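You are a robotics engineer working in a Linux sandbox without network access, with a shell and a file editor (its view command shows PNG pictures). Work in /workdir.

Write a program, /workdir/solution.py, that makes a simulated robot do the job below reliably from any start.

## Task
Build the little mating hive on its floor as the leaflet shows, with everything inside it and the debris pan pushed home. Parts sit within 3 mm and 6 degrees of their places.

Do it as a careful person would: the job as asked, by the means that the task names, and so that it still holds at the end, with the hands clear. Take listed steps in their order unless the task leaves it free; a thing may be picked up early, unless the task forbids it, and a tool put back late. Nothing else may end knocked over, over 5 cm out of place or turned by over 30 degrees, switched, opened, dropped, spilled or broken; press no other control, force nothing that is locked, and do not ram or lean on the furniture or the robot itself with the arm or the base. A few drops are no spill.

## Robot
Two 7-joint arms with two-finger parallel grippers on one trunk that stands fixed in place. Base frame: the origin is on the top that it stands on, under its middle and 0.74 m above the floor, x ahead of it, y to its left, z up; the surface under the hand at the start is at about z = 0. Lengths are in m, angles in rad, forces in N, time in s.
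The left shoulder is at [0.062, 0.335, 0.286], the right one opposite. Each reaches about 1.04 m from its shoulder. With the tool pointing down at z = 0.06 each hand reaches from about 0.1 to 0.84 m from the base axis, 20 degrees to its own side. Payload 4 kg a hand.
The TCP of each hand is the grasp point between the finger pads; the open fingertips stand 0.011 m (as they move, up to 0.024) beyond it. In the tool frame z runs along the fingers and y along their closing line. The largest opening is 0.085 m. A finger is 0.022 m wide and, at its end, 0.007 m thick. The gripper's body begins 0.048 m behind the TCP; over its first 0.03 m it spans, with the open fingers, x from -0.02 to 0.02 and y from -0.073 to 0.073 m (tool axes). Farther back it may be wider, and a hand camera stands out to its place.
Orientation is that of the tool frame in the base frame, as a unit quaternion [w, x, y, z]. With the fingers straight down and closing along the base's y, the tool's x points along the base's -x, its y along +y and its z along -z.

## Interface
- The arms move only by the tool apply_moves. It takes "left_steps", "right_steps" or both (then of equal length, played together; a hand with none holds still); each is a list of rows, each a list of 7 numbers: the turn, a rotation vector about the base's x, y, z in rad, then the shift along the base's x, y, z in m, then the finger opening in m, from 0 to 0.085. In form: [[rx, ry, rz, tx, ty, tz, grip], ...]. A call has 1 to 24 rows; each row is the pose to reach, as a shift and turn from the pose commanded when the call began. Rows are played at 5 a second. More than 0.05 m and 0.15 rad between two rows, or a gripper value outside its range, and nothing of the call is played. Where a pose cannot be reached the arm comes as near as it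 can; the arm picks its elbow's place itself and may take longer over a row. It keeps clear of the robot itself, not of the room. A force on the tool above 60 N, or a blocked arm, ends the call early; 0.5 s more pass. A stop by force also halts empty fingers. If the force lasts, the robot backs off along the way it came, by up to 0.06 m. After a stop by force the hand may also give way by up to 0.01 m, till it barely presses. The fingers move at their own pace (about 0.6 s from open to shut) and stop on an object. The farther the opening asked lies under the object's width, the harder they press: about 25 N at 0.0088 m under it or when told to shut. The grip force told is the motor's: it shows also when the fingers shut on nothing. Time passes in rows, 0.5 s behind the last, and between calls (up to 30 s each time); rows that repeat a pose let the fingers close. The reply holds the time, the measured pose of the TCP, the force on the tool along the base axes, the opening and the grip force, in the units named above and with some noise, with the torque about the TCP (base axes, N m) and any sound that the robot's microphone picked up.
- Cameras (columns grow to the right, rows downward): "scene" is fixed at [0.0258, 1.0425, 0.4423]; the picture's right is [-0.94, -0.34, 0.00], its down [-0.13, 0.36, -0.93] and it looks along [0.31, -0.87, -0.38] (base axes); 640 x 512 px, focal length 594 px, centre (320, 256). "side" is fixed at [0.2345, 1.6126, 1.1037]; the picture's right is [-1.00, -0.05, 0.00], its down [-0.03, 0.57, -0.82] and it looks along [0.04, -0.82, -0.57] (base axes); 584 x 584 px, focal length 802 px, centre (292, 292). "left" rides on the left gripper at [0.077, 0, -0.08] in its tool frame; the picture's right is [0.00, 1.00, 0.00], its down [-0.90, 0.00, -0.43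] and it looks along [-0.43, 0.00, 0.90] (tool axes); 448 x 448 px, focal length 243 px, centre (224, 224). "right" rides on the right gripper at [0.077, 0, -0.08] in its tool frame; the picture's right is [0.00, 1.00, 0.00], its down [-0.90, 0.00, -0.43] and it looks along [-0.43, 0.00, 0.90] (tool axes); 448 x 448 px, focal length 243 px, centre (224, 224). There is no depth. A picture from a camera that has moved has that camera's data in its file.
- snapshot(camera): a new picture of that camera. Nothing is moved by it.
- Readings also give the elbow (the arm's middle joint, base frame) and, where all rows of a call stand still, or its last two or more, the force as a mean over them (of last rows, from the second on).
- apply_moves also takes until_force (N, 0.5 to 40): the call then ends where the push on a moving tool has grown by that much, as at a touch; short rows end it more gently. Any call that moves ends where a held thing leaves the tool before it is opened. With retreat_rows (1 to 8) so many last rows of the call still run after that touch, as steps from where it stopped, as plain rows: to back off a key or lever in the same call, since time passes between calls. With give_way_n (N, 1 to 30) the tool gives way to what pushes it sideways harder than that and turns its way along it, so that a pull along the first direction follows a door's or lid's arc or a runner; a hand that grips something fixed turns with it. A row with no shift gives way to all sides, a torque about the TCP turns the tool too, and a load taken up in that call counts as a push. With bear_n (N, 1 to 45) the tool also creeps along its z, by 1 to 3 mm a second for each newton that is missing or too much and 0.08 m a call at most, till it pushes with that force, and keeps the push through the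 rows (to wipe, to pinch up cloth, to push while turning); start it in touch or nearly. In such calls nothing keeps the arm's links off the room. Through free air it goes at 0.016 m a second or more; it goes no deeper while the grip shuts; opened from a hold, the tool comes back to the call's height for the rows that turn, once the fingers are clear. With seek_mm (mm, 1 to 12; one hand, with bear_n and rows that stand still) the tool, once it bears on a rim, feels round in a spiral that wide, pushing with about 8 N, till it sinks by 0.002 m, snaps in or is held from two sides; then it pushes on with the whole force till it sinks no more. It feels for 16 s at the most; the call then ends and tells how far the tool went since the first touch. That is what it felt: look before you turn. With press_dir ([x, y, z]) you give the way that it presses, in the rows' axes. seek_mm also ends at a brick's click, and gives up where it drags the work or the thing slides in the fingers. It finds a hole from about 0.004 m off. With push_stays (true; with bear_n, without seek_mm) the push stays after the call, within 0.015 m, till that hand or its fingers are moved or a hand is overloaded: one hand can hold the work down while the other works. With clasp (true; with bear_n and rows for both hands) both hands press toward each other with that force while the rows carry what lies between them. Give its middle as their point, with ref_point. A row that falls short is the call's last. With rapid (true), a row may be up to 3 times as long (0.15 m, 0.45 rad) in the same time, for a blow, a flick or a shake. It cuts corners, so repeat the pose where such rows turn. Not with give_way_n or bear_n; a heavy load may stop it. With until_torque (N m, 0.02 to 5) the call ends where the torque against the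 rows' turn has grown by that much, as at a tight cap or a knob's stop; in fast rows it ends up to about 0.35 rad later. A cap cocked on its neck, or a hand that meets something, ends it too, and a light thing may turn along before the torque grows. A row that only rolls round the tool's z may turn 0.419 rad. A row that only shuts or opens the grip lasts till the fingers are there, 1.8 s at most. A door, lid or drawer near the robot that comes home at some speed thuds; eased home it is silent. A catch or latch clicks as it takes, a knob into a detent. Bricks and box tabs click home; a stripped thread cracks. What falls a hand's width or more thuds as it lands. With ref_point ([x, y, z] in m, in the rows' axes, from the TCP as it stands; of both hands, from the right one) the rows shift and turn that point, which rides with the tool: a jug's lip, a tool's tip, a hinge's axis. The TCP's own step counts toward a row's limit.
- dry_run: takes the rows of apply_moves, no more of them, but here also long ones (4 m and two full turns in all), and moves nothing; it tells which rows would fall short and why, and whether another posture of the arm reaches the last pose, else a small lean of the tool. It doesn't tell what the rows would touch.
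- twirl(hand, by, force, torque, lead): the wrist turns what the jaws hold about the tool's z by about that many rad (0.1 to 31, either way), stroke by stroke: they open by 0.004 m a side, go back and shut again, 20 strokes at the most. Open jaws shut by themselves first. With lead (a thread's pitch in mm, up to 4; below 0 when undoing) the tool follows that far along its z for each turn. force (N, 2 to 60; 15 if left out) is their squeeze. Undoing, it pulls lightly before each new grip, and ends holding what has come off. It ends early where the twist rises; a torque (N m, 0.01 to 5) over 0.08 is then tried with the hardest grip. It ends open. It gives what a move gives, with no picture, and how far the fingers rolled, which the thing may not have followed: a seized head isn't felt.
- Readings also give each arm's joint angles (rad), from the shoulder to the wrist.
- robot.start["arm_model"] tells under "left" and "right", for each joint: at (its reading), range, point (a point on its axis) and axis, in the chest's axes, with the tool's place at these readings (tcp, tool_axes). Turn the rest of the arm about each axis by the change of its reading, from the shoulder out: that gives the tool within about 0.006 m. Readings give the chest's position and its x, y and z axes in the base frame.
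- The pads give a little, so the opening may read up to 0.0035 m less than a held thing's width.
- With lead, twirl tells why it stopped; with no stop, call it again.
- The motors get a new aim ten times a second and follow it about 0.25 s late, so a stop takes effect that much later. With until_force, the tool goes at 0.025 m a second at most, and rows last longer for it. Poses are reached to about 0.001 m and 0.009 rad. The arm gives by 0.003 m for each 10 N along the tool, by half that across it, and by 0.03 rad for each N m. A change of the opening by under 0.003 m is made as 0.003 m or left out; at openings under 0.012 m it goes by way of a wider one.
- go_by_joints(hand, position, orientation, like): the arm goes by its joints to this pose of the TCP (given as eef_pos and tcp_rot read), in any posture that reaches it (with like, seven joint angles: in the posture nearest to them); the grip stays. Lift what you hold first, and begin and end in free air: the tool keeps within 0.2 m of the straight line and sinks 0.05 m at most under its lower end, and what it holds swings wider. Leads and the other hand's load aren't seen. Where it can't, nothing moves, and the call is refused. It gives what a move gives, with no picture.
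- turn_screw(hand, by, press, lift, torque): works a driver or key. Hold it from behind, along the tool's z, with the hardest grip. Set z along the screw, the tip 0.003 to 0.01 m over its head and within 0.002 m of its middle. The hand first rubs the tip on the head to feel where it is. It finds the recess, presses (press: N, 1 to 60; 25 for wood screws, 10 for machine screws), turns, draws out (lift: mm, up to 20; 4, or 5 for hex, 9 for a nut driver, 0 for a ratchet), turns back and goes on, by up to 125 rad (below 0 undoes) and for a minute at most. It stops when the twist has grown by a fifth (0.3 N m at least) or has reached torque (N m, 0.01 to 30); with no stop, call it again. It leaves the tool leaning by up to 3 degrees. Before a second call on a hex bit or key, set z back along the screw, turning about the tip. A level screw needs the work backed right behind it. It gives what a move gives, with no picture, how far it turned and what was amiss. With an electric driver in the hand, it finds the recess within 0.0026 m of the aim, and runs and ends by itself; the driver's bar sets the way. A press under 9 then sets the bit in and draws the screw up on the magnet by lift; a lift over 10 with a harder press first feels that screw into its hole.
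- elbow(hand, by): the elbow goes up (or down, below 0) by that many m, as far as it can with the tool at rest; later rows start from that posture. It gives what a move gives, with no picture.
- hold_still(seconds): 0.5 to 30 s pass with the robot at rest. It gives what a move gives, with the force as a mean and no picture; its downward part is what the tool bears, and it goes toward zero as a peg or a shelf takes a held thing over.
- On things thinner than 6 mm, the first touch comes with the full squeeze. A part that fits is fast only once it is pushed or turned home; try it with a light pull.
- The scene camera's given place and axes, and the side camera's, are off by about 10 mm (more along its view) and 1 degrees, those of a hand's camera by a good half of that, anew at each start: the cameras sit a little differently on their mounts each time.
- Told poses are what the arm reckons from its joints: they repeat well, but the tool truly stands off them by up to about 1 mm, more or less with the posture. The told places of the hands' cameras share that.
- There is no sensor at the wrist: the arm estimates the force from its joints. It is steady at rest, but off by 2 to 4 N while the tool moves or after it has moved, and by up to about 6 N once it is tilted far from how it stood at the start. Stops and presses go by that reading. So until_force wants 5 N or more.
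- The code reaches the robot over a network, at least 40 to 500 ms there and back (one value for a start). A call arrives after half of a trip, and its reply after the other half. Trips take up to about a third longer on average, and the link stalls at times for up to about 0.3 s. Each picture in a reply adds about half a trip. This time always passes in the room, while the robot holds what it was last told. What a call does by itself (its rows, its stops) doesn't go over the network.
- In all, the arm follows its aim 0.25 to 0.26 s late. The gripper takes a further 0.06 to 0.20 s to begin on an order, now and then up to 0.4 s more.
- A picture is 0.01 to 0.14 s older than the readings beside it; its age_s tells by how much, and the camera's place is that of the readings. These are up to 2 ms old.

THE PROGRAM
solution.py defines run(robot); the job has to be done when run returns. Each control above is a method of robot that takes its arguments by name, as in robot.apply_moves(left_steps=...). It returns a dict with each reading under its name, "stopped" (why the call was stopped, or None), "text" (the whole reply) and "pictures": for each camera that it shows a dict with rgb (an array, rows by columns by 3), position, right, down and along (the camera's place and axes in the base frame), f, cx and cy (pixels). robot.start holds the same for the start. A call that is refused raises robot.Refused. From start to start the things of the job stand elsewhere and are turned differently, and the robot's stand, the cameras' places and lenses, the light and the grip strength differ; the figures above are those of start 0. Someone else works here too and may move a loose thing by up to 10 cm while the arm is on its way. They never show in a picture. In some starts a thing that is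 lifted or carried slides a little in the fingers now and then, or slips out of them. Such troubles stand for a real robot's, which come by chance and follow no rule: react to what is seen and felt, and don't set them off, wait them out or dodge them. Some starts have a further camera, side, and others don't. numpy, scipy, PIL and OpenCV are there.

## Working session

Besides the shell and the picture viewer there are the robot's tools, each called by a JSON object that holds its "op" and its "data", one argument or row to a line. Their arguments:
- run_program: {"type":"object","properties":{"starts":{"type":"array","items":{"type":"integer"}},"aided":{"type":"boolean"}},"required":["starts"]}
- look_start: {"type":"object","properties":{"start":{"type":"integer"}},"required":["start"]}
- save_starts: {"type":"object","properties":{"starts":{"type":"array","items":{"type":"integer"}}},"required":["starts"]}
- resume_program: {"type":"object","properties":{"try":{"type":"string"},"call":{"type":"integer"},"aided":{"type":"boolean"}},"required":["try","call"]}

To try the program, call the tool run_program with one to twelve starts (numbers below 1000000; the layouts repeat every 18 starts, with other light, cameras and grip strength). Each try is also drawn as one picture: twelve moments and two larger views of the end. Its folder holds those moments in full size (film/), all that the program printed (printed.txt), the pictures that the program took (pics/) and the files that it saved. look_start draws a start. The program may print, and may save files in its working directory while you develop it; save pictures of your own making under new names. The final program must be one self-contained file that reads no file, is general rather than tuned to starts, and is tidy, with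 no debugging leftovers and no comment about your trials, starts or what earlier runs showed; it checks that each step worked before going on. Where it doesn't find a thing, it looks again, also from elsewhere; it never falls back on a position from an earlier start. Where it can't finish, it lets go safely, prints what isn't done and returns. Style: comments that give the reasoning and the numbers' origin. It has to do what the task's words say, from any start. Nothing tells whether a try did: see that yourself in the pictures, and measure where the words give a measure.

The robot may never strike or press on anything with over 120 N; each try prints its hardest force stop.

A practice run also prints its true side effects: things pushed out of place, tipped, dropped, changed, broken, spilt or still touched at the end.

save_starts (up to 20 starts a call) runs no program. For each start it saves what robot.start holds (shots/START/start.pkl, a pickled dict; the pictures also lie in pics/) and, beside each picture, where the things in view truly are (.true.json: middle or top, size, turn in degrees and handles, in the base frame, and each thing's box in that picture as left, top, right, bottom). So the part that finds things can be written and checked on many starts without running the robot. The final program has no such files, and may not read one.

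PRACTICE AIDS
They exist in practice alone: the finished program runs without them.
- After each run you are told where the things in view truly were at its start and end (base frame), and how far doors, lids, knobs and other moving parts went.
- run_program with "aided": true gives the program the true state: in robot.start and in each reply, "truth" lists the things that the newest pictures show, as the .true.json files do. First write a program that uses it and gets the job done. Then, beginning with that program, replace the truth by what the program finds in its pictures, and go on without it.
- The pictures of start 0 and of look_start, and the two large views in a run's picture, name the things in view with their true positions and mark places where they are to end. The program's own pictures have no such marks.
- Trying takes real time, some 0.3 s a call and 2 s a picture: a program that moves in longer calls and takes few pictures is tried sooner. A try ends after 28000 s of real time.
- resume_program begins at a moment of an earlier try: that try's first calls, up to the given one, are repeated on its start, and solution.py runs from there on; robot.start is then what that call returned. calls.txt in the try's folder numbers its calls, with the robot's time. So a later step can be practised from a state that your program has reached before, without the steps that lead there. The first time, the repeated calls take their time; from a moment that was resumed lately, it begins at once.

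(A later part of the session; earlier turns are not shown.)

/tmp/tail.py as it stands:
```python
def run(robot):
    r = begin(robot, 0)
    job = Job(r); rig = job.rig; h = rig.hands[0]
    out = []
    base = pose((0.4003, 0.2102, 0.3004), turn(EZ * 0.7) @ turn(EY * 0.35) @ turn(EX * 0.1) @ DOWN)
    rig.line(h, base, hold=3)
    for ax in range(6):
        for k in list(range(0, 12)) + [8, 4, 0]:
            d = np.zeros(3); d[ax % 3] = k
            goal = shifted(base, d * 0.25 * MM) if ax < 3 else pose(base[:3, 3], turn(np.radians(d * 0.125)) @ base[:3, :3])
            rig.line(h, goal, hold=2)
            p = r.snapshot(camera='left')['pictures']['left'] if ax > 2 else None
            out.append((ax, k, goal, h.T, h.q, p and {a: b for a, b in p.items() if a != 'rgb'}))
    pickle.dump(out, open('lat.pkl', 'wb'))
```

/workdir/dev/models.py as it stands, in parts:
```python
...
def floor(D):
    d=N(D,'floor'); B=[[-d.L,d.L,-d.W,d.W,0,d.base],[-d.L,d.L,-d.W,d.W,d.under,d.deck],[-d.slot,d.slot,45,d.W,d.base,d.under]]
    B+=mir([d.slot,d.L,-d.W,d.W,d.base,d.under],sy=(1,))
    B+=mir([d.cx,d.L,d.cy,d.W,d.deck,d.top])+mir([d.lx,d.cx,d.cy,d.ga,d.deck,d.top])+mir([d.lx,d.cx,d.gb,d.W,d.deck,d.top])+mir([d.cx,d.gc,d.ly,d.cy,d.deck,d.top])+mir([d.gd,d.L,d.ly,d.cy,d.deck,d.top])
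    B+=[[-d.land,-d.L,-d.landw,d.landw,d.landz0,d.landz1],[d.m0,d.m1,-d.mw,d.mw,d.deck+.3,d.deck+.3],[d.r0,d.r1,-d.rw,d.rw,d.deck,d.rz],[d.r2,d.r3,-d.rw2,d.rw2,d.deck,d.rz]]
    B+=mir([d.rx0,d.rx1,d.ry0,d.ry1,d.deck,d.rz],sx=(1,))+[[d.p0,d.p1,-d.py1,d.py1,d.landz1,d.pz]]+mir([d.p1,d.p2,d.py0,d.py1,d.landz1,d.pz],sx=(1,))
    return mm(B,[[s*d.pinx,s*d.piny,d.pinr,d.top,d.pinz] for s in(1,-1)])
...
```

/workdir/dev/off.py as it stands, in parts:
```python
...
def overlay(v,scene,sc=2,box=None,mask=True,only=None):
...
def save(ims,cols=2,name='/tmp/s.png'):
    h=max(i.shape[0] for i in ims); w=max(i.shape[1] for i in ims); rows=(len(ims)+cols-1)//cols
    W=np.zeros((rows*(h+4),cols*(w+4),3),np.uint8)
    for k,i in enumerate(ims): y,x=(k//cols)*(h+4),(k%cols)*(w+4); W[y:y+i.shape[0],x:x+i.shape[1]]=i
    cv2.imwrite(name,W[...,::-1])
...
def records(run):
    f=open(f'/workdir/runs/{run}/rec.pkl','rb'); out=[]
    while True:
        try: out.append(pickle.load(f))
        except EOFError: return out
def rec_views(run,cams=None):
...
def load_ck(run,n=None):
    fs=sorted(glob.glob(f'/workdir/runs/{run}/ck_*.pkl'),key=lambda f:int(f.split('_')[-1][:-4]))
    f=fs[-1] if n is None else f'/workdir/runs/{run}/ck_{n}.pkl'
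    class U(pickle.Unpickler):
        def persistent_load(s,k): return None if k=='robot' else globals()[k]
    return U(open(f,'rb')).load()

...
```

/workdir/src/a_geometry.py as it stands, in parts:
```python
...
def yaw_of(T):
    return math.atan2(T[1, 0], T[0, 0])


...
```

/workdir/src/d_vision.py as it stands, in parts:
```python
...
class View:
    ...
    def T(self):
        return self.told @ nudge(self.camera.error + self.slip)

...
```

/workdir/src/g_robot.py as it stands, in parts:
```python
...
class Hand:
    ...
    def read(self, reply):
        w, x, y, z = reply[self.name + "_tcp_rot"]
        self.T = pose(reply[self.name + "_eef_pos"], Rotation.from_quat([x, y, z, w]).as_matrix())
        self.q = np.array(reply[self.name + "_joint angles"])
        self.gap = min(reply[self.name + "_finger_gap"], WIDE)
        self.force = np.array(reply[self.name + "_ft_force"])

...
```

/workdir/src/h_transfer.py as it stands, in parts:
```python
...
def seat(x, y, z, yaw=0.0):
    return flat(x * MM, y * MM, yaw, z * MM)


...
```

```bash
cd /workdir && sed -n 260,500p src/i_job.py; cat dev/tail.py dev/hook.py dev/mk.sh dev/n.sh dev/cfg.txt
```

```text
        except Trouble:
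            rig.line(hand, shifted(hand.aim, EZ * max(0, (plan.way[-1] @ grasp.tool - hand.aim)[2, 3])))
            raise
        self.origin = None if part.on is self.floor else set_down(part, part.at, part.on)
        # The jaws have centred and squared the part; along the pads it is where it was seen.
        offset = inverse(hand.T) @ part.T @ grasp.tool
        part.on, hand.load = hand, part
        part.at = gripped = nudge(np.r_[turn_of(offset), offset[:3, 3]] * [0, 1, 0, 1, 0, 1]) @ inverse(grasp.tool)
        start = hand.aim
        for height, row in (0.035, 0.007), (top, 0.02):
            if rig.line(hand, shifted(start, EZ * height), row) or not hand.holds():
                raise Trouble(f"the {part.name} didn't come up")
        self.measure(hand, part)
        # A part that has slid toward the fingertips is put back and gripped afresh.
        slide = np.linalg.norm(carry(part.at @ inverse(gripped), np.zeros(3)))
        NOTE("lifted", slide * 1000, np.degrees(apart(part.at, gripped)[1]))
        if slide > 6 * MM and self.origin:
            self.insert(hand, self.origin)
            raise Trouble(f"the {part.name} slid in the jaws")

    def held_fit(self, hand, step):
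        """The best way to bring what the hand holds, as it lies there, to the step's seat."""
        grasp = Grasp(inverse(hand.load.at), hand.width)
        return givings(self.rig, hand, hand.load, self.ways(step), [grasp]).get(grasp)

    def let_go(self, hand, opening, carrier):
        """Open the jaws and go straight up; the part stays on the carrier (None: the table)."""
        part, hand.load = hand.load, None
        part.fix_to(carrier)
        self.rig.jaws(hand, opening)
        start = hand.aim
        self.rig.line(hand, shifted(start, EZ * 0.03), 0.008)
        self.rig.line(hand, shifted(start, EZ * 0.08))

    # ---- Fitting a part ----

    def insert(self, hand, step):
        """Bring the held part into the step's seat and let go of it."""
        rig, part, host = self.rig, hand.load, self.host(step)
        plan = self.held_fit(hand, step)
        if plan is None:
            raise Trouble(f"the {part.name} can't be brought there as it is held")
        end, mouth, hover, *free = inverse(host.T) @ plan.way
        planned = plan.way[0] @ inverse(part.at)
        # The pan would drag the floor along if it rubbed, so it is let go a third of the way in.
        full = 35 * MM if step.out[2] == 0 else (mouth - end)[:3, 3] @ step.out
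        # A part that is to touch down is sent 1.5 mm too far.
        overshoot = 1.5 * MM * (step.drop == 0)

        def tool(at, depth=0.0):
            return host.T @ shifted(at, -depth * step.out) @ inverse(part.at)

        def depth():
            return (mouth - inverse(host.T) @ part.T)[:3, 3] @ step.out

        self.witness = None
        rig.make_way(hand, plan.postures)
        rig.travel(hand, plan.postures[-1])
        if host is not GROUND:
            self.call_witness(hand, step, plan)
        self.measure(hand, part, host)
        if np.any(np.greater(apart(tool(end), planned), (10 * MM, 0.12))):
            raise Trouble(f"the way for the {part.name} has to be planned anew")
        try:
            for at in (*free[::-1], hover):
                if rig.line(hand, tool(at), until_force=8):
                    raise Trouble(f"the {part.name} met something on its way")
            self.measure(hand, part, host)
            for attempt in range(12):
                # The pictures may be off by a few tenths of a millimetre, which is all the
                # play that the grooves have: so further tries scatter ever more widely.
                scatter = self.dice.normal(0, 0.3 * MM * attempt ** 0.5, 3) * (1 - abs(step.out))
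                points = carry(part.at, step.leading_points(host.T @ hover, host))
                rig.home_in(hand, tool(shifted(hover, scatter)), points, host.T[:3, :3] @ step.out)
                first = min(full + overshoot, 6 * MM)
                NOTE("lined up", attempt, inverse(host.T) @ part.T)
                stopped = rig.line(hand, shifted(hand.aim, (tool(mouth, first) - tool(hover))[:3, 3]), MM, until_force=6)
                if stopped and depth() < min(full, first) - 2 * MM or step.out[2] == 0:
                    self.measure(hand, part, host)
                NOTE("entered", bool(stopped), depth() * 1000, inverse(host.T) @ part.T, hand.force)
                if depth() > min(full, first) - 2 * MM:
                    break
                rig.line(hand, tool(hover), 4 * MM)
            else:
                raise Trouble(f"the {part.name} won't go in")
            for attempt in range(3 * (full + overshoot > first)):
                if depth() < full - 8 * MM:
                    rig.line(hand, tool(mouth, full - 4 * MM), until_force=10)
                if depth() > full - 8 * MM:
                    rig.line(hand, tool(mouth, full + overshoot), MM, until_force=7)
                NOTE("seated", depth() * 1000, inverse(host.T) @ part.T, hand.force)
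                if depth() > full - 2 * MM:
                    break
                self.measure(hand, part, host)
                rig.line(hand, tool(mouth, depth() - 3 * MM), 2 * MM)
            if depth() < full - 2 * MM:
                raise Trouble(f"the {part.name} sticks")
        except Trouble:
            for at in [hover] * int(depth() > -4 * MM) + free:
                rig.line(hand, tool(at))
            raise
        self.let_go(hand, plan.opening, None if host is GROUND else host.on or host)
        # The part has sunk from where it was let go to its seat's level.
        part.T = shifted(part.T, EZ * (host.T @ step.seat - part.T)[2, 3])

    def push_home(self, step):
        """Push the pan by its knob to the back of the slot, where the floor gives way by a few mm."""
        rig, pan = self.rig, self.world.pan
        (x, y, _), angle = (pan.at - step.seat)[:3, 3], yaw_of(pan.at)
        if abs(x) > 5 * MM or abs(angle) > 0.1 or y < -112 * MM:
            pan.fix_to(None)
            raise Trouble("the debris pan isn't in its slot")
        places = [step.seat, shifted(step.seat, EY * (y - 3 * MM)), shifted(step.seat, EY * (y - 3 * MM) + 0.06 * EZ)]
        options = [(plan, grasp, hand) for hand in rig.hands
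                   for grasp, plan in fits(rig, hand, pan, self.floor.T @ np.array(places), PUSHES, [(0, 0)]).items()]
        if not options:
            raise Trouble("no hand reaches the debris pan's knob")
        plan, grasp, hand = min(options, key=lambda option: option[0].cost + np.linalg.norm((option[0].postures[-1] - option[2].q) * LEVERS))
        NOTE("PUSH", hand.name, grasp.tool[:3, 3] * 1000, plan.cost)
        self.witness = None if self.witness is hand else self.witness
        rig.make_way(hand, plan.postures)
        rig.travel(hand, plan.postures[-1])
        self.measure(hand, pan, self.floor)
        rig.jaws(hand, grasp.width)
        home, behind, above = self.floor.T @ np.array(places) @ grasp.tool
        inward = self.floor.T[:3, 1]
        try:
            if rig.line(hand, behind, until_force=7):
                raise Trouble("the hand met something on its way to the debris pan")
            rig.line(hand, shifted(home, 7 * MM * inward), 3 * MM, until_force=12)
            rig.line(hand, shifted(hand.aim, -10 * MM * inward))
            pan.at = step.seat
        finally:
            rig.line(hand, shifted(hand.aim, 0.08 * EZ))
            rig.jaws(hand, WIDE)
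        return hand

    def check(self, hand, part, step):
        """See that the part, just let go, lies in its seat."""
        host = self.host(step)
        score = self.measure(hand, part, host)
        distance, angle = min((apart(inverse(host.T) @ part.T, step.seat @ flat(0, 0, 2 * np.pi * i / step.turns))
                               for i in range(step.turns)), key=lambda found: found[1])
        NOTE("CHECK", part.name, distance * 1000, np.degrees(angle), score)

    # ---- The whole ----

    def holder(self):
        return next((hand for hand in self.rig.hands if hand.load), None)

    def detour(self, part, takes, step):
        """A free place on the table from which the part can go on to the step's seat, with the transfer there."""
        rig, best, least = self.rig, (None, None), np.inf
        others = [thing for thing in self.world.scene if thing is not part and thing.on is not part]
        poses, costs = free_places(rig, part, part.shape.balls[:30], others, 0.05, 8)
        for spot in spread_out(poses, costs, 12):
            first = best_transfer(rig, part, self.ways(set_down(part, spot)), takes)
            second = first and best_transfer(rig, part, self.ways(step), self.takes(part, spot))
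            if second and first.cost + second.cost < least:
                best, least = (set_down(part, spot), first), first.cost + second.cost
        return best

    def fetch(self, step):
        """Take a part that can go into the step's seat; tells the hand."""
        parts = self.unplaced(step.shape)
        takes = {part: self.takes(part) for part in parts}
        options = [(best_transfer(self.rig, part, self.ways(step), takes[part]), part) for part in parts]
        transfer, part = min(options, key=lambda option: option[0].cost if option[0] else np.inf)
        if part.shape in STABLE and (transfer is None or transfer.cost > 12):
            transfer = self.detour(part, takes[part], step)[1] or transfer
        if transfer is None:
            raise Trouble(f"no hand can bring the {part.name} to its place")
        self.take(part, transfer)
        return transfer.hand

    def put_aside(self, hand, step):
        """Set the held part where it can be taken afresh for the step."""
        part, aside = hand.load, None
        if part.shape in STABLE:
            grasp = Grasp(inverse(part.at), hand.width)
            aside = self.detour(part, {hand: {grasp: Fit(None, hand.q[None], 0, 0)}}, step)[0]
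        if not (aside or self.origin):
            raise Trouble(f"there is nowhere to put the {part.name}")
        self.insert(hand, aside or self.origin)
        self.locate(hand, part)

    def persist(self, action, *arguments):
        """Try a step again after each trouble, up to eight times."""
        for _ in range(4):
            try:
                self.recover()
                return action(*arguments)
            except Trouble as trouble:
                last = trouble
                NOTE("TROUBLE", trouble)
        raise last

    def recover(self):
        """Look for what has been lost from the jaws or from sight."""
        world, hand = self.world, self.holder()
        if hand and not hand.holds():
            part, hand.load = hand.load, None
            part.fix_to(None)
            world.forget(part)
        lost = [thing for thing in world.things if thing.on is None and thing not in world.scene and thing is not world.stand]
        if lost:
            self.search(lost, [], near=(lost[0].middle(), 0.25))

    def deliver(self, step):
        """Bring a part to the step's seat; tells the hand and the part."""
        hand = self.holder() or self.fetch(step)
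        part = hand.load
        if self.held_fit(hand, step) is None:
            self.put_aside(hand, step)
            raise Trouble(f"the {part.name} has to be taken afresh")
        self.insert(hand, step)
        return hand, part

    def move_floor(self, site):
        self.locate(*self.deliver(set_down(self.floor, site)))

    def place(self, step):
        pan = self.world.pan
        hand, part = (None, pan) if step.shape is PAN and pan.on is self.floor else self.deliver(step)
        if part is pan:
            hand = self.push_home(step)
        self.check(hand, part, step)
        self.built.append(part)
def run(robot):
    cfg = eval(open('/workdir/dev/cfg.txt').read())
    resumed = robot.start.get('time_s', 0) > 0
    r = begin(robot, cfg['call'] if resumed else 0)
    try:
        if resumed:
            job = load_job('/workdir/runs/%s/ck_%d.pkl' % (cfg['try'], cfg['call']), r)
            for h in job.rig.hands: h.read(robot.start)
        else:
            job = Job(r); job.survey(); job.sited = False
            for t in job.world.scene: NOTE('is', t.name, t.T)
            for h in job.rig.hands: NOTE(h.name, h.camera.error * 1000)
            checkpoint(job, 'survey')
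        if not job.sited:
            site = job.choose_site()
            if site is not None: job.persist(job.move_floor, site)
            job.sited = True; checkpoint(job, 'site')
        for step in STEPS[len(job.built):cfg.get('upto', 15)]:
            job.persist(job.place, step); checkpoint(job, 'after ' + job.built[-1].name)
        print('DONE', len(job.built))
    except Exception as e:
        NOTE(traceback.format_exc()); print('FAILED', e)

# ======== development hooks (not part of the final program) ========
import pickle, time, os, sys, io, traceback
np.set_printoptions(precision=4, suppress=True, linewidth=200)
_F = None
def NOTE(*a):
    def f(x):
        if isinstance(x, np.ndarray) and x.shape == (4, 4): return '<%.1f %.1f %.1f yaw %.2f tilt %.2f>' % (*(x[:3, 3] * 1000), np.degrees(yaw_of(x)), np.degrees(np.arccos(min(1, abs(x[2, 2])))))
        if isinstance(x, (float, np.floating)): return '%.3g' % x
        return str(x)
    if _F: _F.write('[%d] ' % _R.n + ' '.join(f(x) for x in a) + '\n'); _F.flush()
class Rec:
    def __init__(s, r, n=0):
        s.r = r; s.start = r.start; s.Refused = r.Refused; s.n = n; s.truth = {}; s.f = open('rec.pkl', 'wb')
        s.dump(('start', {}, {k: v for k, v in r.start.items() if k != 'pictures'}))
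    def dump(s, x):
        if s.f: pickle.dump(x, s.f); s.f.flush()
    def __getattr__(s, name):
        def call(**kw):
            s.n += 1
            try: rep = getattr(s.r, name)(**kw)
            except s.Refused as e:
                s.dump((name, kw, str(e))); NOTE('REFUSED', name, e); raise
            s.dump((name, kw, {**rep, 'pictures': {c: {k: v for k, v in p.items() if k != 'rgb'} for c, p in rep.get('pictures', {}).items()}}))
            if rep.get('stopped'): NOTE('stopped', name, rep['stopped'])
            if 'truth' in rep: s.truth = rep['truth']
            s.last = rep
            return rep
        return call
_SHAPES = {k: v for k, v in list(globals().items()) if isinstance(v, Shape)}
def save_job(job, name):
    class P(pickle.Pickler):
        def persistent_id(s, o):
            if isinstance(o, Rec): return 'robot'
            if isinstance(o, Shape):
                for k, v in _SHAPES.items():
                    if v is o: return k
            if isinstance(o, type) and globals().get(o.__name__) is o: return o.__name__
    with open(name, 'wb') as f: P(f).dump(job)
def load_job(name, robot):
    class U(pickle.Unpickler):
        def persistent_load(s, k): return robot if k == 'robot' else globals()[k]
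    return U(open(name, 'rb')).load()
def checkpoint(job, tag):
    NOTE('CHECKPOINT', tag, 'cpu %.0f' % time.process_time(), 'wall %.0f' % (time.time() - _T0)); save_job(job, 'ck_%d.pkl' % _R.n)
def begin(robot, n=0):
    global _F, _R, _T0
    _F = open('notes.txt', 'w'); _R = Rec(robot, n); _T0 = time.time()
    return _R
#!/bin/bash
# usage: mk.sh tail.py  -> solution.py = src + hooks + tail
cd /workdir; cat src/*.py dev/hook.py "$@" > solution.py; python3 -m py_compile solution.py && wc -l solution.py
#!/bin/bash
# usage: n.sh run [from-call] [to-call]
awk -v a=${2:-43} -v b=${3:-99999} '{n=substr($1,2)+0} n>=a && n<=b' /workdir/runs/$1/notes.txt | grep -v "confirm\|home_in\|^\[[0-9]*\] is " | sed 's/np.float64//g; s/np.int64//g; s/the commanded pose now.*//; s/the force on the tool changed by as much as was asked/force/' | python3 -c "
import sys,re
for l in sys.stdin: print(re.sub(r' +',' ',re.sub(r'(\d\.\d\d)\d+',r'\1',l.rstrip()))[:230])"
{'upto':15}
```

```bash
cd /workdir && cat dev/off.py dev/tr.py dev/pics.py dev/kin.py; ls runs; ls runs/017_start0 | head -30; df -h /workdir | tail -1
```

```text
"""offline helpers on top of the src modules"""
import sys,glob,pickle,time,os
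os.environ['OMP_NUM_THREADS']='1'
for f in sorted(glob.glob('/workdir/src/*.py')): exec(compile(open(f).read(),f,'exec'))
sys.path.insert(0,'/workdir/dev')
from layouts import things as true_things
np.set_printoptions(precision=4,suppress=True,linewidth=200)
SH={'hive floor':(FLOOR,(16.5,0)),'debris pan':(PAN,(0,13.5)),'notched side wall':(SIDE_WALL,(0,0)),'entrance wall':(ENTRANCE_WALL,(0,0)),'end wall':(END_WALL,(0,0)),'wax frame':(FRAME,(0,0)),'queen excluder':(EXCLUDER,(0,0)),'feeder':(FEEDER,(0,0)),'bee candy':(CANDY,(0,0)),'crown board':(CROWN,(0,0)),'queen cell':(CELL,(0,0)),'entrance block':(BLOCK,(0,0)),'hive roof':(ROOF,(0,0))}
def from_truth(ts):
    out=[]
    for t in ts:
        sh,o=SH[t['name']]; z=t['foot_top_z'][0]
        out.append(Thing(t['name'],sh,flat(*t['centre'][:2],np.radians(t['yaw']),z)@pose((o[0]*MM,o[1]*MM,0))))
    return out
def overlay(v,scene,sc=2,box=None,mask=True,only=None):
    im=cv2.resize(v.rgb,None,fx=sc,fy=sc,interpolation=cv2.INTER_CUBIC); im=(255*(im/255.)**0.75).astype(np.uint8)
    if mask:
        m=cv2.resize((v.robot<9).astype(np.uint8),None,fx=sc,fy=sc,interpolation=cv2.INTER_NEAREST)
        im[(m-cv2.erode(m,np.ones((3,3))))>0]=(255,0,255)
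    for t in (only or scene):
        e=v.edges_of(t,scene); p=v.pixels(carry(inverse(v.T)@t.T,e[:,:3]))
        for q in p: cv2.circle(im,tuple(int(round(x)) for x in (q+.5)*sc-.5),0 if sc<3 else 1,(0,255,255),-1)
    if box: im=im[box[1]*sc:box[3]*sc,box[0]*sc:box[2]*sc]
    return im
def save(ims,cols=2,name='/tmp/s.png'):
    h=max(i.shape[0] for i in ims); w=max(i.shape[1] for i in ims); rows=(len(ims)+cols-1)//cols
    W=np.zeros((rows*(h+4),cols*(w+4),3),np.uint8)
    for k,i in enumerate(ims): y,x=(k//cols)*(h+4),(k%cols)*(w+4); W[y:y+i.shape[0],x:x+i.shape[1]]=i
    cv2.imwrite(name,W[...,::-1])
def old_views(path,layout,cams=None):
    st=pickle.load(open(f'/workdir/shots/{layout}/start.pkl','rb')); arms={h:Arm(st,h) for h in HANDS}
    cams=cams or {h:Camera() for h in HANDS}; out=[]
    for l in pickle.load(open(path,'rb')):
        balls=np.vstack([POLE_BALLS]+[arms[h].balls(np.array(l['last'][h+'_joint angles']),l['last'][h+'_finger_gap'])[0] for h in HANDS])
        v=View(l['pic'],cams[l['hand']],balls); v.tag=l['tag']; v.hand=l['hand']; v.truth=l.get('truth'); v.tool=pose(*l['pose']); out.append(v)
    return out,cams
def groups():
    wr=Thing('wall rack',WALL_RACK,np.eye(4)); fr=Thing('frame rack',FRAME_RACK,np.eye(4))
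    return wr,fr
class FakeRobot:
    class Refused(Exception): pass
    def __init__(s,st): s.start=st
ROOMS={}
def true_world(L):
    W=World(); tr=from_truth(true_things(L)); used=[]
    for t in W.things:
        c=[x for x in tr if x.shape is t.shape and x not in used]
        if c and t.on is None: t.T=c[0].T
    W.wall_rack.T=[x for x in tr if x.shape is ENTRANCE_WALL][0].T@flat(0,.066,z=-.008)
    W.frame_rack.T=[x for x in tr if x.shape is EXCLUDER][0].T@flat(-.069,0,z=-.008)
    W.scene=[t for t in W.things if t not in (W.table,W.stand,W.room,W.leaflet)]
    if os.path.exists('/workdir/dev/rooms.pkl'):
        r=pickle.load(open('/workdir/dev/rooms.pkl','rb')).get(L)
        if r is not None:
            W.room.T=r[0]; W.scene+=[W.room,W.leaflet]
            if r[1] is not None: W.stand.T=r[1]; W.scene.append(W.stand)
    return W,Rig(FakeRobot(pickle.load(open(f'/workdir/shots/{L}/start.pkl','rb'))),W)
class KinRobot:
    """kinematics only"""
    class Refused(Exception): pass
    def __init__(s,st):
        s.start=st; s.arms={h:Arm(st,h) for h in HANDS}; s.q={h:np.array(st[h+'_joint angles']) for h in HANDS}; s.gap={h:.085 for h in HANDS}; s.n=0; s.t=0; s.log=[]; s.width=lambda h:0
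    def rep(s):
        r={'stopped':None}; s.n+=1
        for h in HANDS:
            T=s.arms[h].tool(s.q[h]); x,y,z,w=Rotation.from_matrix(T[:3,:3]).as_quat()
            r.update({h+'_eef_pos':T[:3,3].tolist(),h+'_tcp_rot':[w,x,y,z],h+'_joint angles':s.q[h].tolist(),h+'_finger_gap':s.gap[h],h+'_ft_force':[0,0,0],h+'_grasp_force':0})
        return r
    def hold_still(s,seconds): s.t+=seconds; return s.rep()
    def go_by_joints(s,hand,position,orientation,like):
        s.t+=abs(s.q[hand]-like).max()/0.33; s.q[hand]=np.array(like); return s.rep()
    def apply_moves(s,left_steps=None,right_steps=None,**kw):
        for h,rows in zip(HANDS,(left_steps,right_steps)):
            if rows:
                T0=s.arms[h].tool(s.q[h]); s.t+=len(rows)/5+.5
                for r in rows:
                    g=pose(T0[:3,3]+r[3:6],turn(r[:3])@T0[:3,:3]); q,ok=s.arms[h].settle(s.q[h][None],g[None],10)
                    s.q[h]=q[0].clip(s.arms[h].low,s.arms[h].high); s.gap[h]=max(r[6],s.width(h))
        return s.rep()
def records(run):
    f=open(f'/workdir/runs/{run}/rec.pkl','rb'); out=[]
    while True:
        try: out.append(pickle.load(f))
        except EOFError: return out
def rec_views(run,cams=None):
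    R=records(run); st=R[0][2]; arms={h:Arm(st,h) for h in HANDS}; cams=cams or {h:Camera() for h in HANDS}; out=[]; last=st
    files=[f for f in sorted(glob.glob(f'/workdir/runs/{run}/pics/*.png')) if '/000_' not in f]
    for n,(name,kw,rep) in enumerate(R):
        if name=='snapshot':
            h=kw['camera']
            balls=np.vstack([POLE_BALLS]+[arms[k].balls(np.array(last[k+'_joint angles']),min(.085,last[k+'_finger_gap']))[0] for k in HANDS])
            pic=dict(rep['pictures'][h]); pic['rgb']=cv2.imread(files[len(out)])[...,::-1].copy()
            v=View(pic,cams[h],balls); v.hand=h; v.n=n; v.truth=rep.get('truth'); out.append(v)
            w,x,y,z=last[h+'_tcp_rot']; v.tool=pose(last[h+'_eef_pos'],Rotation.from_quat([x,y,z,w]).as_matrix())
        elif isinstance(rep,dict): last=rep
    return out,cams
def load_ck(run,n=None):
    fs=sorted(glob.glob(f'/workdir/runs/{run}/ck_*.pkl'),key=lambda f:int(f.split('_')[-1][:-4]))
    f=fs[-1] if n is None else f'/workdir/runs/{run}/ck_{n}.pkl'
    class U(pickle.Unpickler):
        def persistent_load(s,k): return None if k=='robot' else globals()[k]
    return U(open(f,'rb')).load()

import json
def pic_views(run,cams):
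    out=[]
    for f in sorted(glob.glob(f'/workdir/runs/{run}/pics/*.png')):
        if '/000_' in f: continue
        p=json.load(open(f[:-3]+'json')); p['rgb']=cv2.imread(f)[...,::-1].copy(); h=f[:-4].split('_')[-1]
        T=pose(p['position'],np.array([p['right'],p['down'],p['along']]).T)@inverse(MOUNT)
        v=View(p,cams[h],placed(T,np.vstack([HAND_BALLS,finger_balls(.085)]))); v.hand=h; out.append(v)
    return out
def rectify(v,T,u,w,ur,wr,sc=16,gamma=.6,grid=5):
    """plane through T's origin spanned by local axes u,w; ranges in mm"""
    a=np.arange(ur[0],ur[1],1/sc); b=np.arange(wr[1],wr[0],-1/sc)
    P=(a[None,:,None]*np.array(u)+b[:,None,None]*np.array(w))*MM
    im=look_up(v.rgb,v.pixels(carry(inverse(v.T)@T,P)),True).astype(float); im=(255*(im/np.percentile(im,97)).clip(0,1)**gamma).astype(np.uint8).copy()
    for x in range(int(np.ceil(ur[0])),ur[1]):
        p=int((x-ur[0])*sc); cv2.line(im,(p,0),(p,12 if x%grid==0 else 5),(0,255,255),1)
        if x%grid==0: cv2.putText(im,str(x),(p-8,24),0,.4,(0,255,255),1)
    for z in range(int(np.ceil(wr[0])),wr[1]):
        p=int((wr[1]-z)*sc); cv2.line(im,(0,p),(12 if z%grid==0 else 5,p),(0,255,255),1); cv2.line(im,(im.shape[1]-6,p),(im.shape[1],p),(0,255,255),1)
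        if z%grid==0: cv2.putText(im,str(z),(14,p+4),0,.4,(0,255,255),1)
    return im
"""usage: tr.py run from to name : true pose of a part in the floor's frame, per call"""
exec(open('/workdir/dev/off.py').read())
run,a,b,name=sys.argv[1],int(sys.argv[2]),int(sys.argv[3]),sys.argv[4]
R=records(run); n0=int(open(f'/workdir/runs/{run}/notes.txt').readline().split(']')[0][1:]) if False else 0
tot=sum(1 for l in open(f'/workdir/runs/{run}/calls.txt') if l[0].isdigit()); n0=tot-(len(R)-1)
last=None
for i,(n,kw,r) in enumerate(R):
    if a<=i+n0<=b and isinstance(r,dict) and 'truth' in r:
        ts=[t for t in r['truth'] if t['name']=='hive floor' or name in t['name']]; th=from_truth(ts)
        F=[x for x in th if x.shape is FLOOR]
        if not F: continue
        F=F[0].T; o='floor %.1f %.1f %.0f'%(*F[:2,3]*1000,np.degrees(yaw_of(F)))
        for x,t in zip(th,ts):
            if x.shape is not FLOOR:
                M=inverse(F)@x.T
                if np.abs(M[:2,3]).max()<.2: o+=' | %.1f %.1f foot %.0f yaw %.0f tilt %s'%(*M[:3,3]*1000,np.degrees(yaw_of(M)),t['tilt'])
        if o!=last: print(i+n0,n[:8],o)
        last=o
"""usage: pics.py run n1 n2 ... [-z x0,y0,x1,y1] [-s scale]  (call numbers of snapshots)"""
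import sys,glob,cv2,numpy as np,pickle
a=sys.argv[1:]; run=a.pop(0); box=None; sc=1; cols=3
for k in ('-z','-s','-c'):
    if k in a:
        i=a.index(k); v=a[i+1]; del a[i:i+2]
        if k=='-z': box=eval(v)
        elif k=='-s': sc=float(v)
        else: cols=int(v)
files=[f for f in sorted(glob.glob(f'/workdir/runs/{run}/pics/*.png')) if '/000_' not in f]
ns=[int(l.split()[0]) for l in open(f'/workdir/runs/{run}/calls.txt') if 'snapshot' in l][-len(files):]
ims=[]
for n in map(int,a):
    k=int(np.argmin(abs(np.array(ns)-n))); im=cv2.imread(files[k])
    if box: im=im[box[1]:box[3],box[0]:box[2]]
    im=cv2.resize(im,None,fx=sc,fy=sc,interpolation=cv2.INTER_CUBIC); im=(255*(im/255.)**0.75).astype(np.uint8)
    cv2.putText(im,str(ns[k]),(4,16),0,.55,(255,255,255),1); ims.append(im)
h,w=ims[0].shape[:2]; cols=min(cols,len(ims)); W=np.zeros((-(-len(ims)//cols)*(h+3),cols*(w+3),3),np.uint8)
for k,i in enumerate(ims): W[k//cols*(h+3):k//cols*(h+3)+h,k%cols*(w+3):k%cols*(w+3)+w]=i
cv2.imwrite('/tmp/s.png',W)
"""whole job on a kinematic robot with perfect knowledge: tests planning only"""
exec(open('/workdir/dev/off.py').read())
import traceback
V=len(sys.argv)>2
def NOTE(*a):
    if a[0] in('TROUBLE',) or (V and a[0] in ('TAKE','put down at')): print('   ',*['%.1f'%x if isinstance(x,float) else x for x in a if not (isinstance(x,np.ndarray) and x.ndim==2)],flush=True)
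Job.locate=lambda s,h,p:None; Job.measure=lambda s,*a,**k:1; Job.check=lambda s,*a,**k:None
for L in eval(sys.argv[1]):
    W,_=true_world(L); r=KinRobot(pickle.load(open(f'/workdir/shots/{L}/start.pkl','rb'))); job=Job(r); job.world=job.rig.world=W; job.floor=W.floor; rig=job.rig
    for h in rig.hands:
        r.q[h.name]=h.arm.solve(pose((0.33,0.2*np.sign(h.arm.shoulder[1]),0.45),DOWN),0)[0][0]
    rig.call('hold_still',seconds=1)
    for h in rig.hands: h.aim=h.T
    Hand.holds=lambda s:True
    t0=time.time(); print('==',L,flush=True)
    try:
        site=job.choose_site()
        if site is not None: job.persist(job.move_floor,site)
        for st in STEPS: job.persist(job.place,st)
        print('   done calls',r.n,'sim %.0f cpu %.0f'%(r.t,time.time()-t0),flush=True)
    except Trouble as e: print('   GAVE UP',e,flush=True)
    except Exception: traceback.print_exc()
002_start0
003_start0
004_start1
005_start0
005_start19
005_start9
006_start17
007_start17
008_start17
009_start18
009_start19
009_start20
009_start21
009_start22
009_start23
009_start24
009_start25
009_start26
010_start6
011_start1
011_start11
012_start1
012_start11
012_start3
013_start17
014_start17
015_start17
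016_start17
017_start0
017_start1
017_start17
calls.txt
ck_42.pkl
ck_79.pkl
film
film.png
notes.txt
pics
printed.txt
rec.pkl
solution.py
/dev/vda        252G  2.7G   79G   4% /
```

```bash
cd /workdir && dev/n.sh 017_start17 43 | head -60; python3 dev/tr.py 017_start17 43 200 pan | head -40
```

```text
[52] gap 16 of 16
[56] follow debris pan 0.49
[56] wide 0.50 ((0.00), 0.07)
[56] measure debris pan <488.4 166.6 152.7 yaw 172.50 tilt 0.39> moved [ 0.09 0.03 -0.13] sd [3.39 3.09 4.12 0.64 0.47 0.68] 0.51 0.77 388
[56] lifted 0.71 0.44
[61] witness [-137.62 -115.30 330.61]
[65] follow debris pan 0.65
[65] base <257.2 57.5 -0.0 yaw 72.73 tilt 0.28> [-0.21 1.62 -0.14] 0.56 5230
[65] measure debris pan <-2.9 -135.1 48.9 yaw -0.79 tilt 0.61> moved [-0.59 -0.19 -0.31 ] sd [2.54 2.75 2.34 0.47 0.39 0.44] 0.65 0.93 1616
[71] follow debris pan 0.64
[71] base <258.0 57.5 -0.4 yaw 72.84 tilt 0.72> [ 0.00 0.05 -0.12] 0.56 5250
[71] measure debris pan <0.4 -123.0 5.2 yaw -0.05 tilt 0.58> moved [-0.66 -0.05 -0.42] sd [2.64 2.79 2.50 0.48 0.40 0.47] 0.64 0.88 1542
[78] lined up 0 <0.2 -125.5 4.7 yaw -0.05 tilt 0.17>
[83] follow debris pan 0.61
[83] base <257.8 56.2 -0.6 yaw 72.44 tilt 0.60> [-1.86 -0.88 0.11] 0.72 5128
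[83] measure debris pan <2.0 -120.0 3.9 yaw -0.02 tilt 2.27> moved [0.56 0.16 0.03] sd [2.79 7.25 2.9 0.50 0.40 0.44] 0.58 0.89 1166
[83] entered False 1.5 <2.0 -120.0 3.9 yaw -0.02 tilt 2.27> [-0.8 1. -1.1]
[86] lined up 1 <0.1 -125.6 5.6 yaw 0.08 tilt 0.23>
[91] follow debris pan 0.64
[91] base <256.5 56.8 -0.4 yaw 72.47 tilt 0.25> [-0.18 -0.12 0.12] 0.72 5018
[91] measure debris pan <0.7 -115.7 5.3 yaw -0.04 tilt 0.45> moved [0.22 0.00 0.29] sd [2.75 2.86 2.77 0.49 0.40 0.5 ] 0.63 0.88 1166
[91] entered False 5.8 <0.7 -115.7 5.3 yaw -0.04 tilt 0.45> [-0.3 0.7 -2. ]
[93] seated 34.7 <0.6 -86.8 5.0 yaw -0.15 tilt 0.09> [ 0.6 0.2 -0.7]
[96] PUSH left [ 0. -96. 30.94] 3.39e-05
[101] base <256.3 57.6 0.1 yaw 72.64 tilt 0.13> [0.01 0.34 0.29] 0.30 5472
[101] TROUBLE the floor isn't where it was
[109] TROUBLE not found: floor
[120] TROUBLE not found: floor
[132] TROUBLE not found: floor
[132] Traceback (most recent call last):
43 go_by_jo floor 258.1 54.7 72 | 176.9 -185.4 foot 0 yaw 100 tilt 0
52 apply_mo floor 258.1 54.7 72 | 176.9 -185.7 foot 0 yaw 101 tilt 0
53 apply_mo floor 258.1 54.7 72 | 176.9 -185.7 foot 35 yaw 101 tilt 0
54 apply_mo floor 258.1 54.7 72 | 176.9 -185.7 foot 150 yaw 101 tilt 0
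59 go_by_jo floor 258.1 54.7 72 | -15.3 -122.4 foot 179 yaw 43 tilt 0
60 go_by_jo floor 258.1 54.7 72 | 0.7 -133.4 foot 47 yaw 0 tilt 0
61 go_by_jo floor 258.1 54.7 72 | 0.7 -133.4 foot 47 yaw 0 tilt 1
66 apply_mo floor 258.1 54.7 72 | 3.7 -133.4 foot 48 yaw 1 tilt 1
67 apply_mo floor 258.1 54.7 72 | 4.7 -123.6 foot 3 yaw 1 tilt 1
68 hold_sti floor 258.1 54.7 72 | 4.0 -124.9 foot 3 yaw 1 tilt 1
72 apply_mo floor 258.1 54.7 72 | 3.4 -126.1 foot 2 yaw 1 tilt 1
73 apply_mo floor 258.1 54.7 72 | 4.3 -125.8 foot 4 yaw 1 tilt 1
74 apply_mo floor 258.1 54.7 72 | 4.7 -126.8 foot 3 yaw 1 tilt 1
75 apply_mo floor 258.1 54.7 72 | 4.7 -126.8 foot 2 yaw 1 tilt 1
76 apply_mo floor 258.1 54.7 72 | 4.3 -125.8 foot 2 yaw 1 tilt 1
77 apply_mo floor 258.1 54.7 72 | 4.7 -126.8 foot 2 yaw 1 tilt 1
79 apply_mo floor 252.8 55.8 73 | 2.9 -121.7 foot 1 yaw 0 tilt 1
84 apply_mo floor 252.8 55.8 73 | 1.5 -127.4 foot 2 yaw 0 tilt 1
86 apply_mo floor 252.8 55.8 73 | 1.5 -127.4 foot 3 yaw 0 tilt 1
87 apply_mo floor 252.8 55.8 73 | 1.7 -117.9 foot 3 yaw 0 tilt 1
92 apply_mo floor 244.7 64.1 77 | -4.4 -104.5 foot 3 yaw -10 tilt 0
93 apply_mo floor 243.4 65.1 78 | -5.4 -102.6 foot 3 yaw -12 tilt 1
94 apply_mo floor 243.4 65.1 78 | -5.4 -102.6 foot 0 yaw -12 tilt 2
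```

View /workdir/start0/pics/000_scene.png

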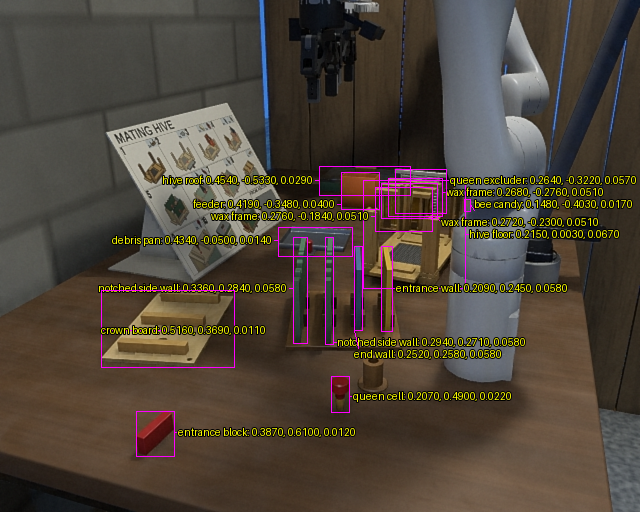

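```bash
cd /workdir && ls runs/017_start17 runs/017_start1 && cat > /tmp/a.py <<'E'
exec(open('/workdir/dev/off.py').read())
run='017_start17'
job=load_ck(run); W=job.world; cams={h.name:h.camera for h in job.rig.hands}
print({k:c.error*1000 for k,c in cams.items()})
V,_=rec_views(run,cams); print([(v.n,v.hand) for v in V])
print('survey floor',W.floor.T[:3,3]*1000,np.degrees(yaw_of(W.floor.T)))
R=records(run)
print([t for t in R[70][2]['truth'] if t['name'] in('hive floor','debris pan')])
vs=[v for v in V if 67<v.n<=71]
hand=[h for h in job.rig.hands if h.name==vs[0].hand][0]; hand.T=vs[0].tool
W.pan.T=W.floor.T@seat(0,-124,5)
save([overlay(v,W.scene,2,only=[W.floor,W.pan]) for v in vs])
E
python3 /tmp/a.py
```

```text
runs/017_start1:
calls.txt
ck_43.pkl
film
film.png
notes.txt
pics
printed.txt
rec.pkl
solution.py

runs/017_start17:
calls.txt
ck_42.pkl
film
film.png
notes.txt
pics
printed.txt
rec.pkl
solution.py
{'left': array([-0.0635, -1.4942, -6.3405,  3.729 ,  0.1829, -6.1278]), 'right': array([-10.9998,  -9.9899,  -6.134 ,  -0.0302,  -3.5756,   2.4216])}
[(7, 'left'), (10, 'left'), (13, 'left'), (16, 'left'), (19, 'right'), (22, 'right'), (25, 'right'), (28, 'right'), (31, 'left'), (34, 'left'), (39, 'right'), (42, 'right'), (47, 'left'), (50, 'left'), (56, 'left'), (63, 'left'), (65, 'right'), (69, 'left'), (71, 'right'), (81, 'left'), (83, 'right'), (89, 'left'), (91, 'right'), (99, 'left'), (101, 'right'), (104, 'right'), (108, 'right'), (120, 'right'), (132, 'right')]
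survey floor [257.3979  55.8811   0.1045] 72.08369363450846
[{'name': 'hive floor', 'centre': [0.253, 0.039, 0.067], 'size': [0.247, 0.134, 0.134], 'yaw': 72.0, 'tilt': 0, 'foot_top_z': [0.0, 0.134]}, {'name': 'debris pan', 'centre': [0.391, 0.016, 0.018], 'size': [0.139, 0.137, 0.028], 'yaw': 73.0, 'tilt': 1, 'foot_top_z': [0.003, 0.033]}]
```

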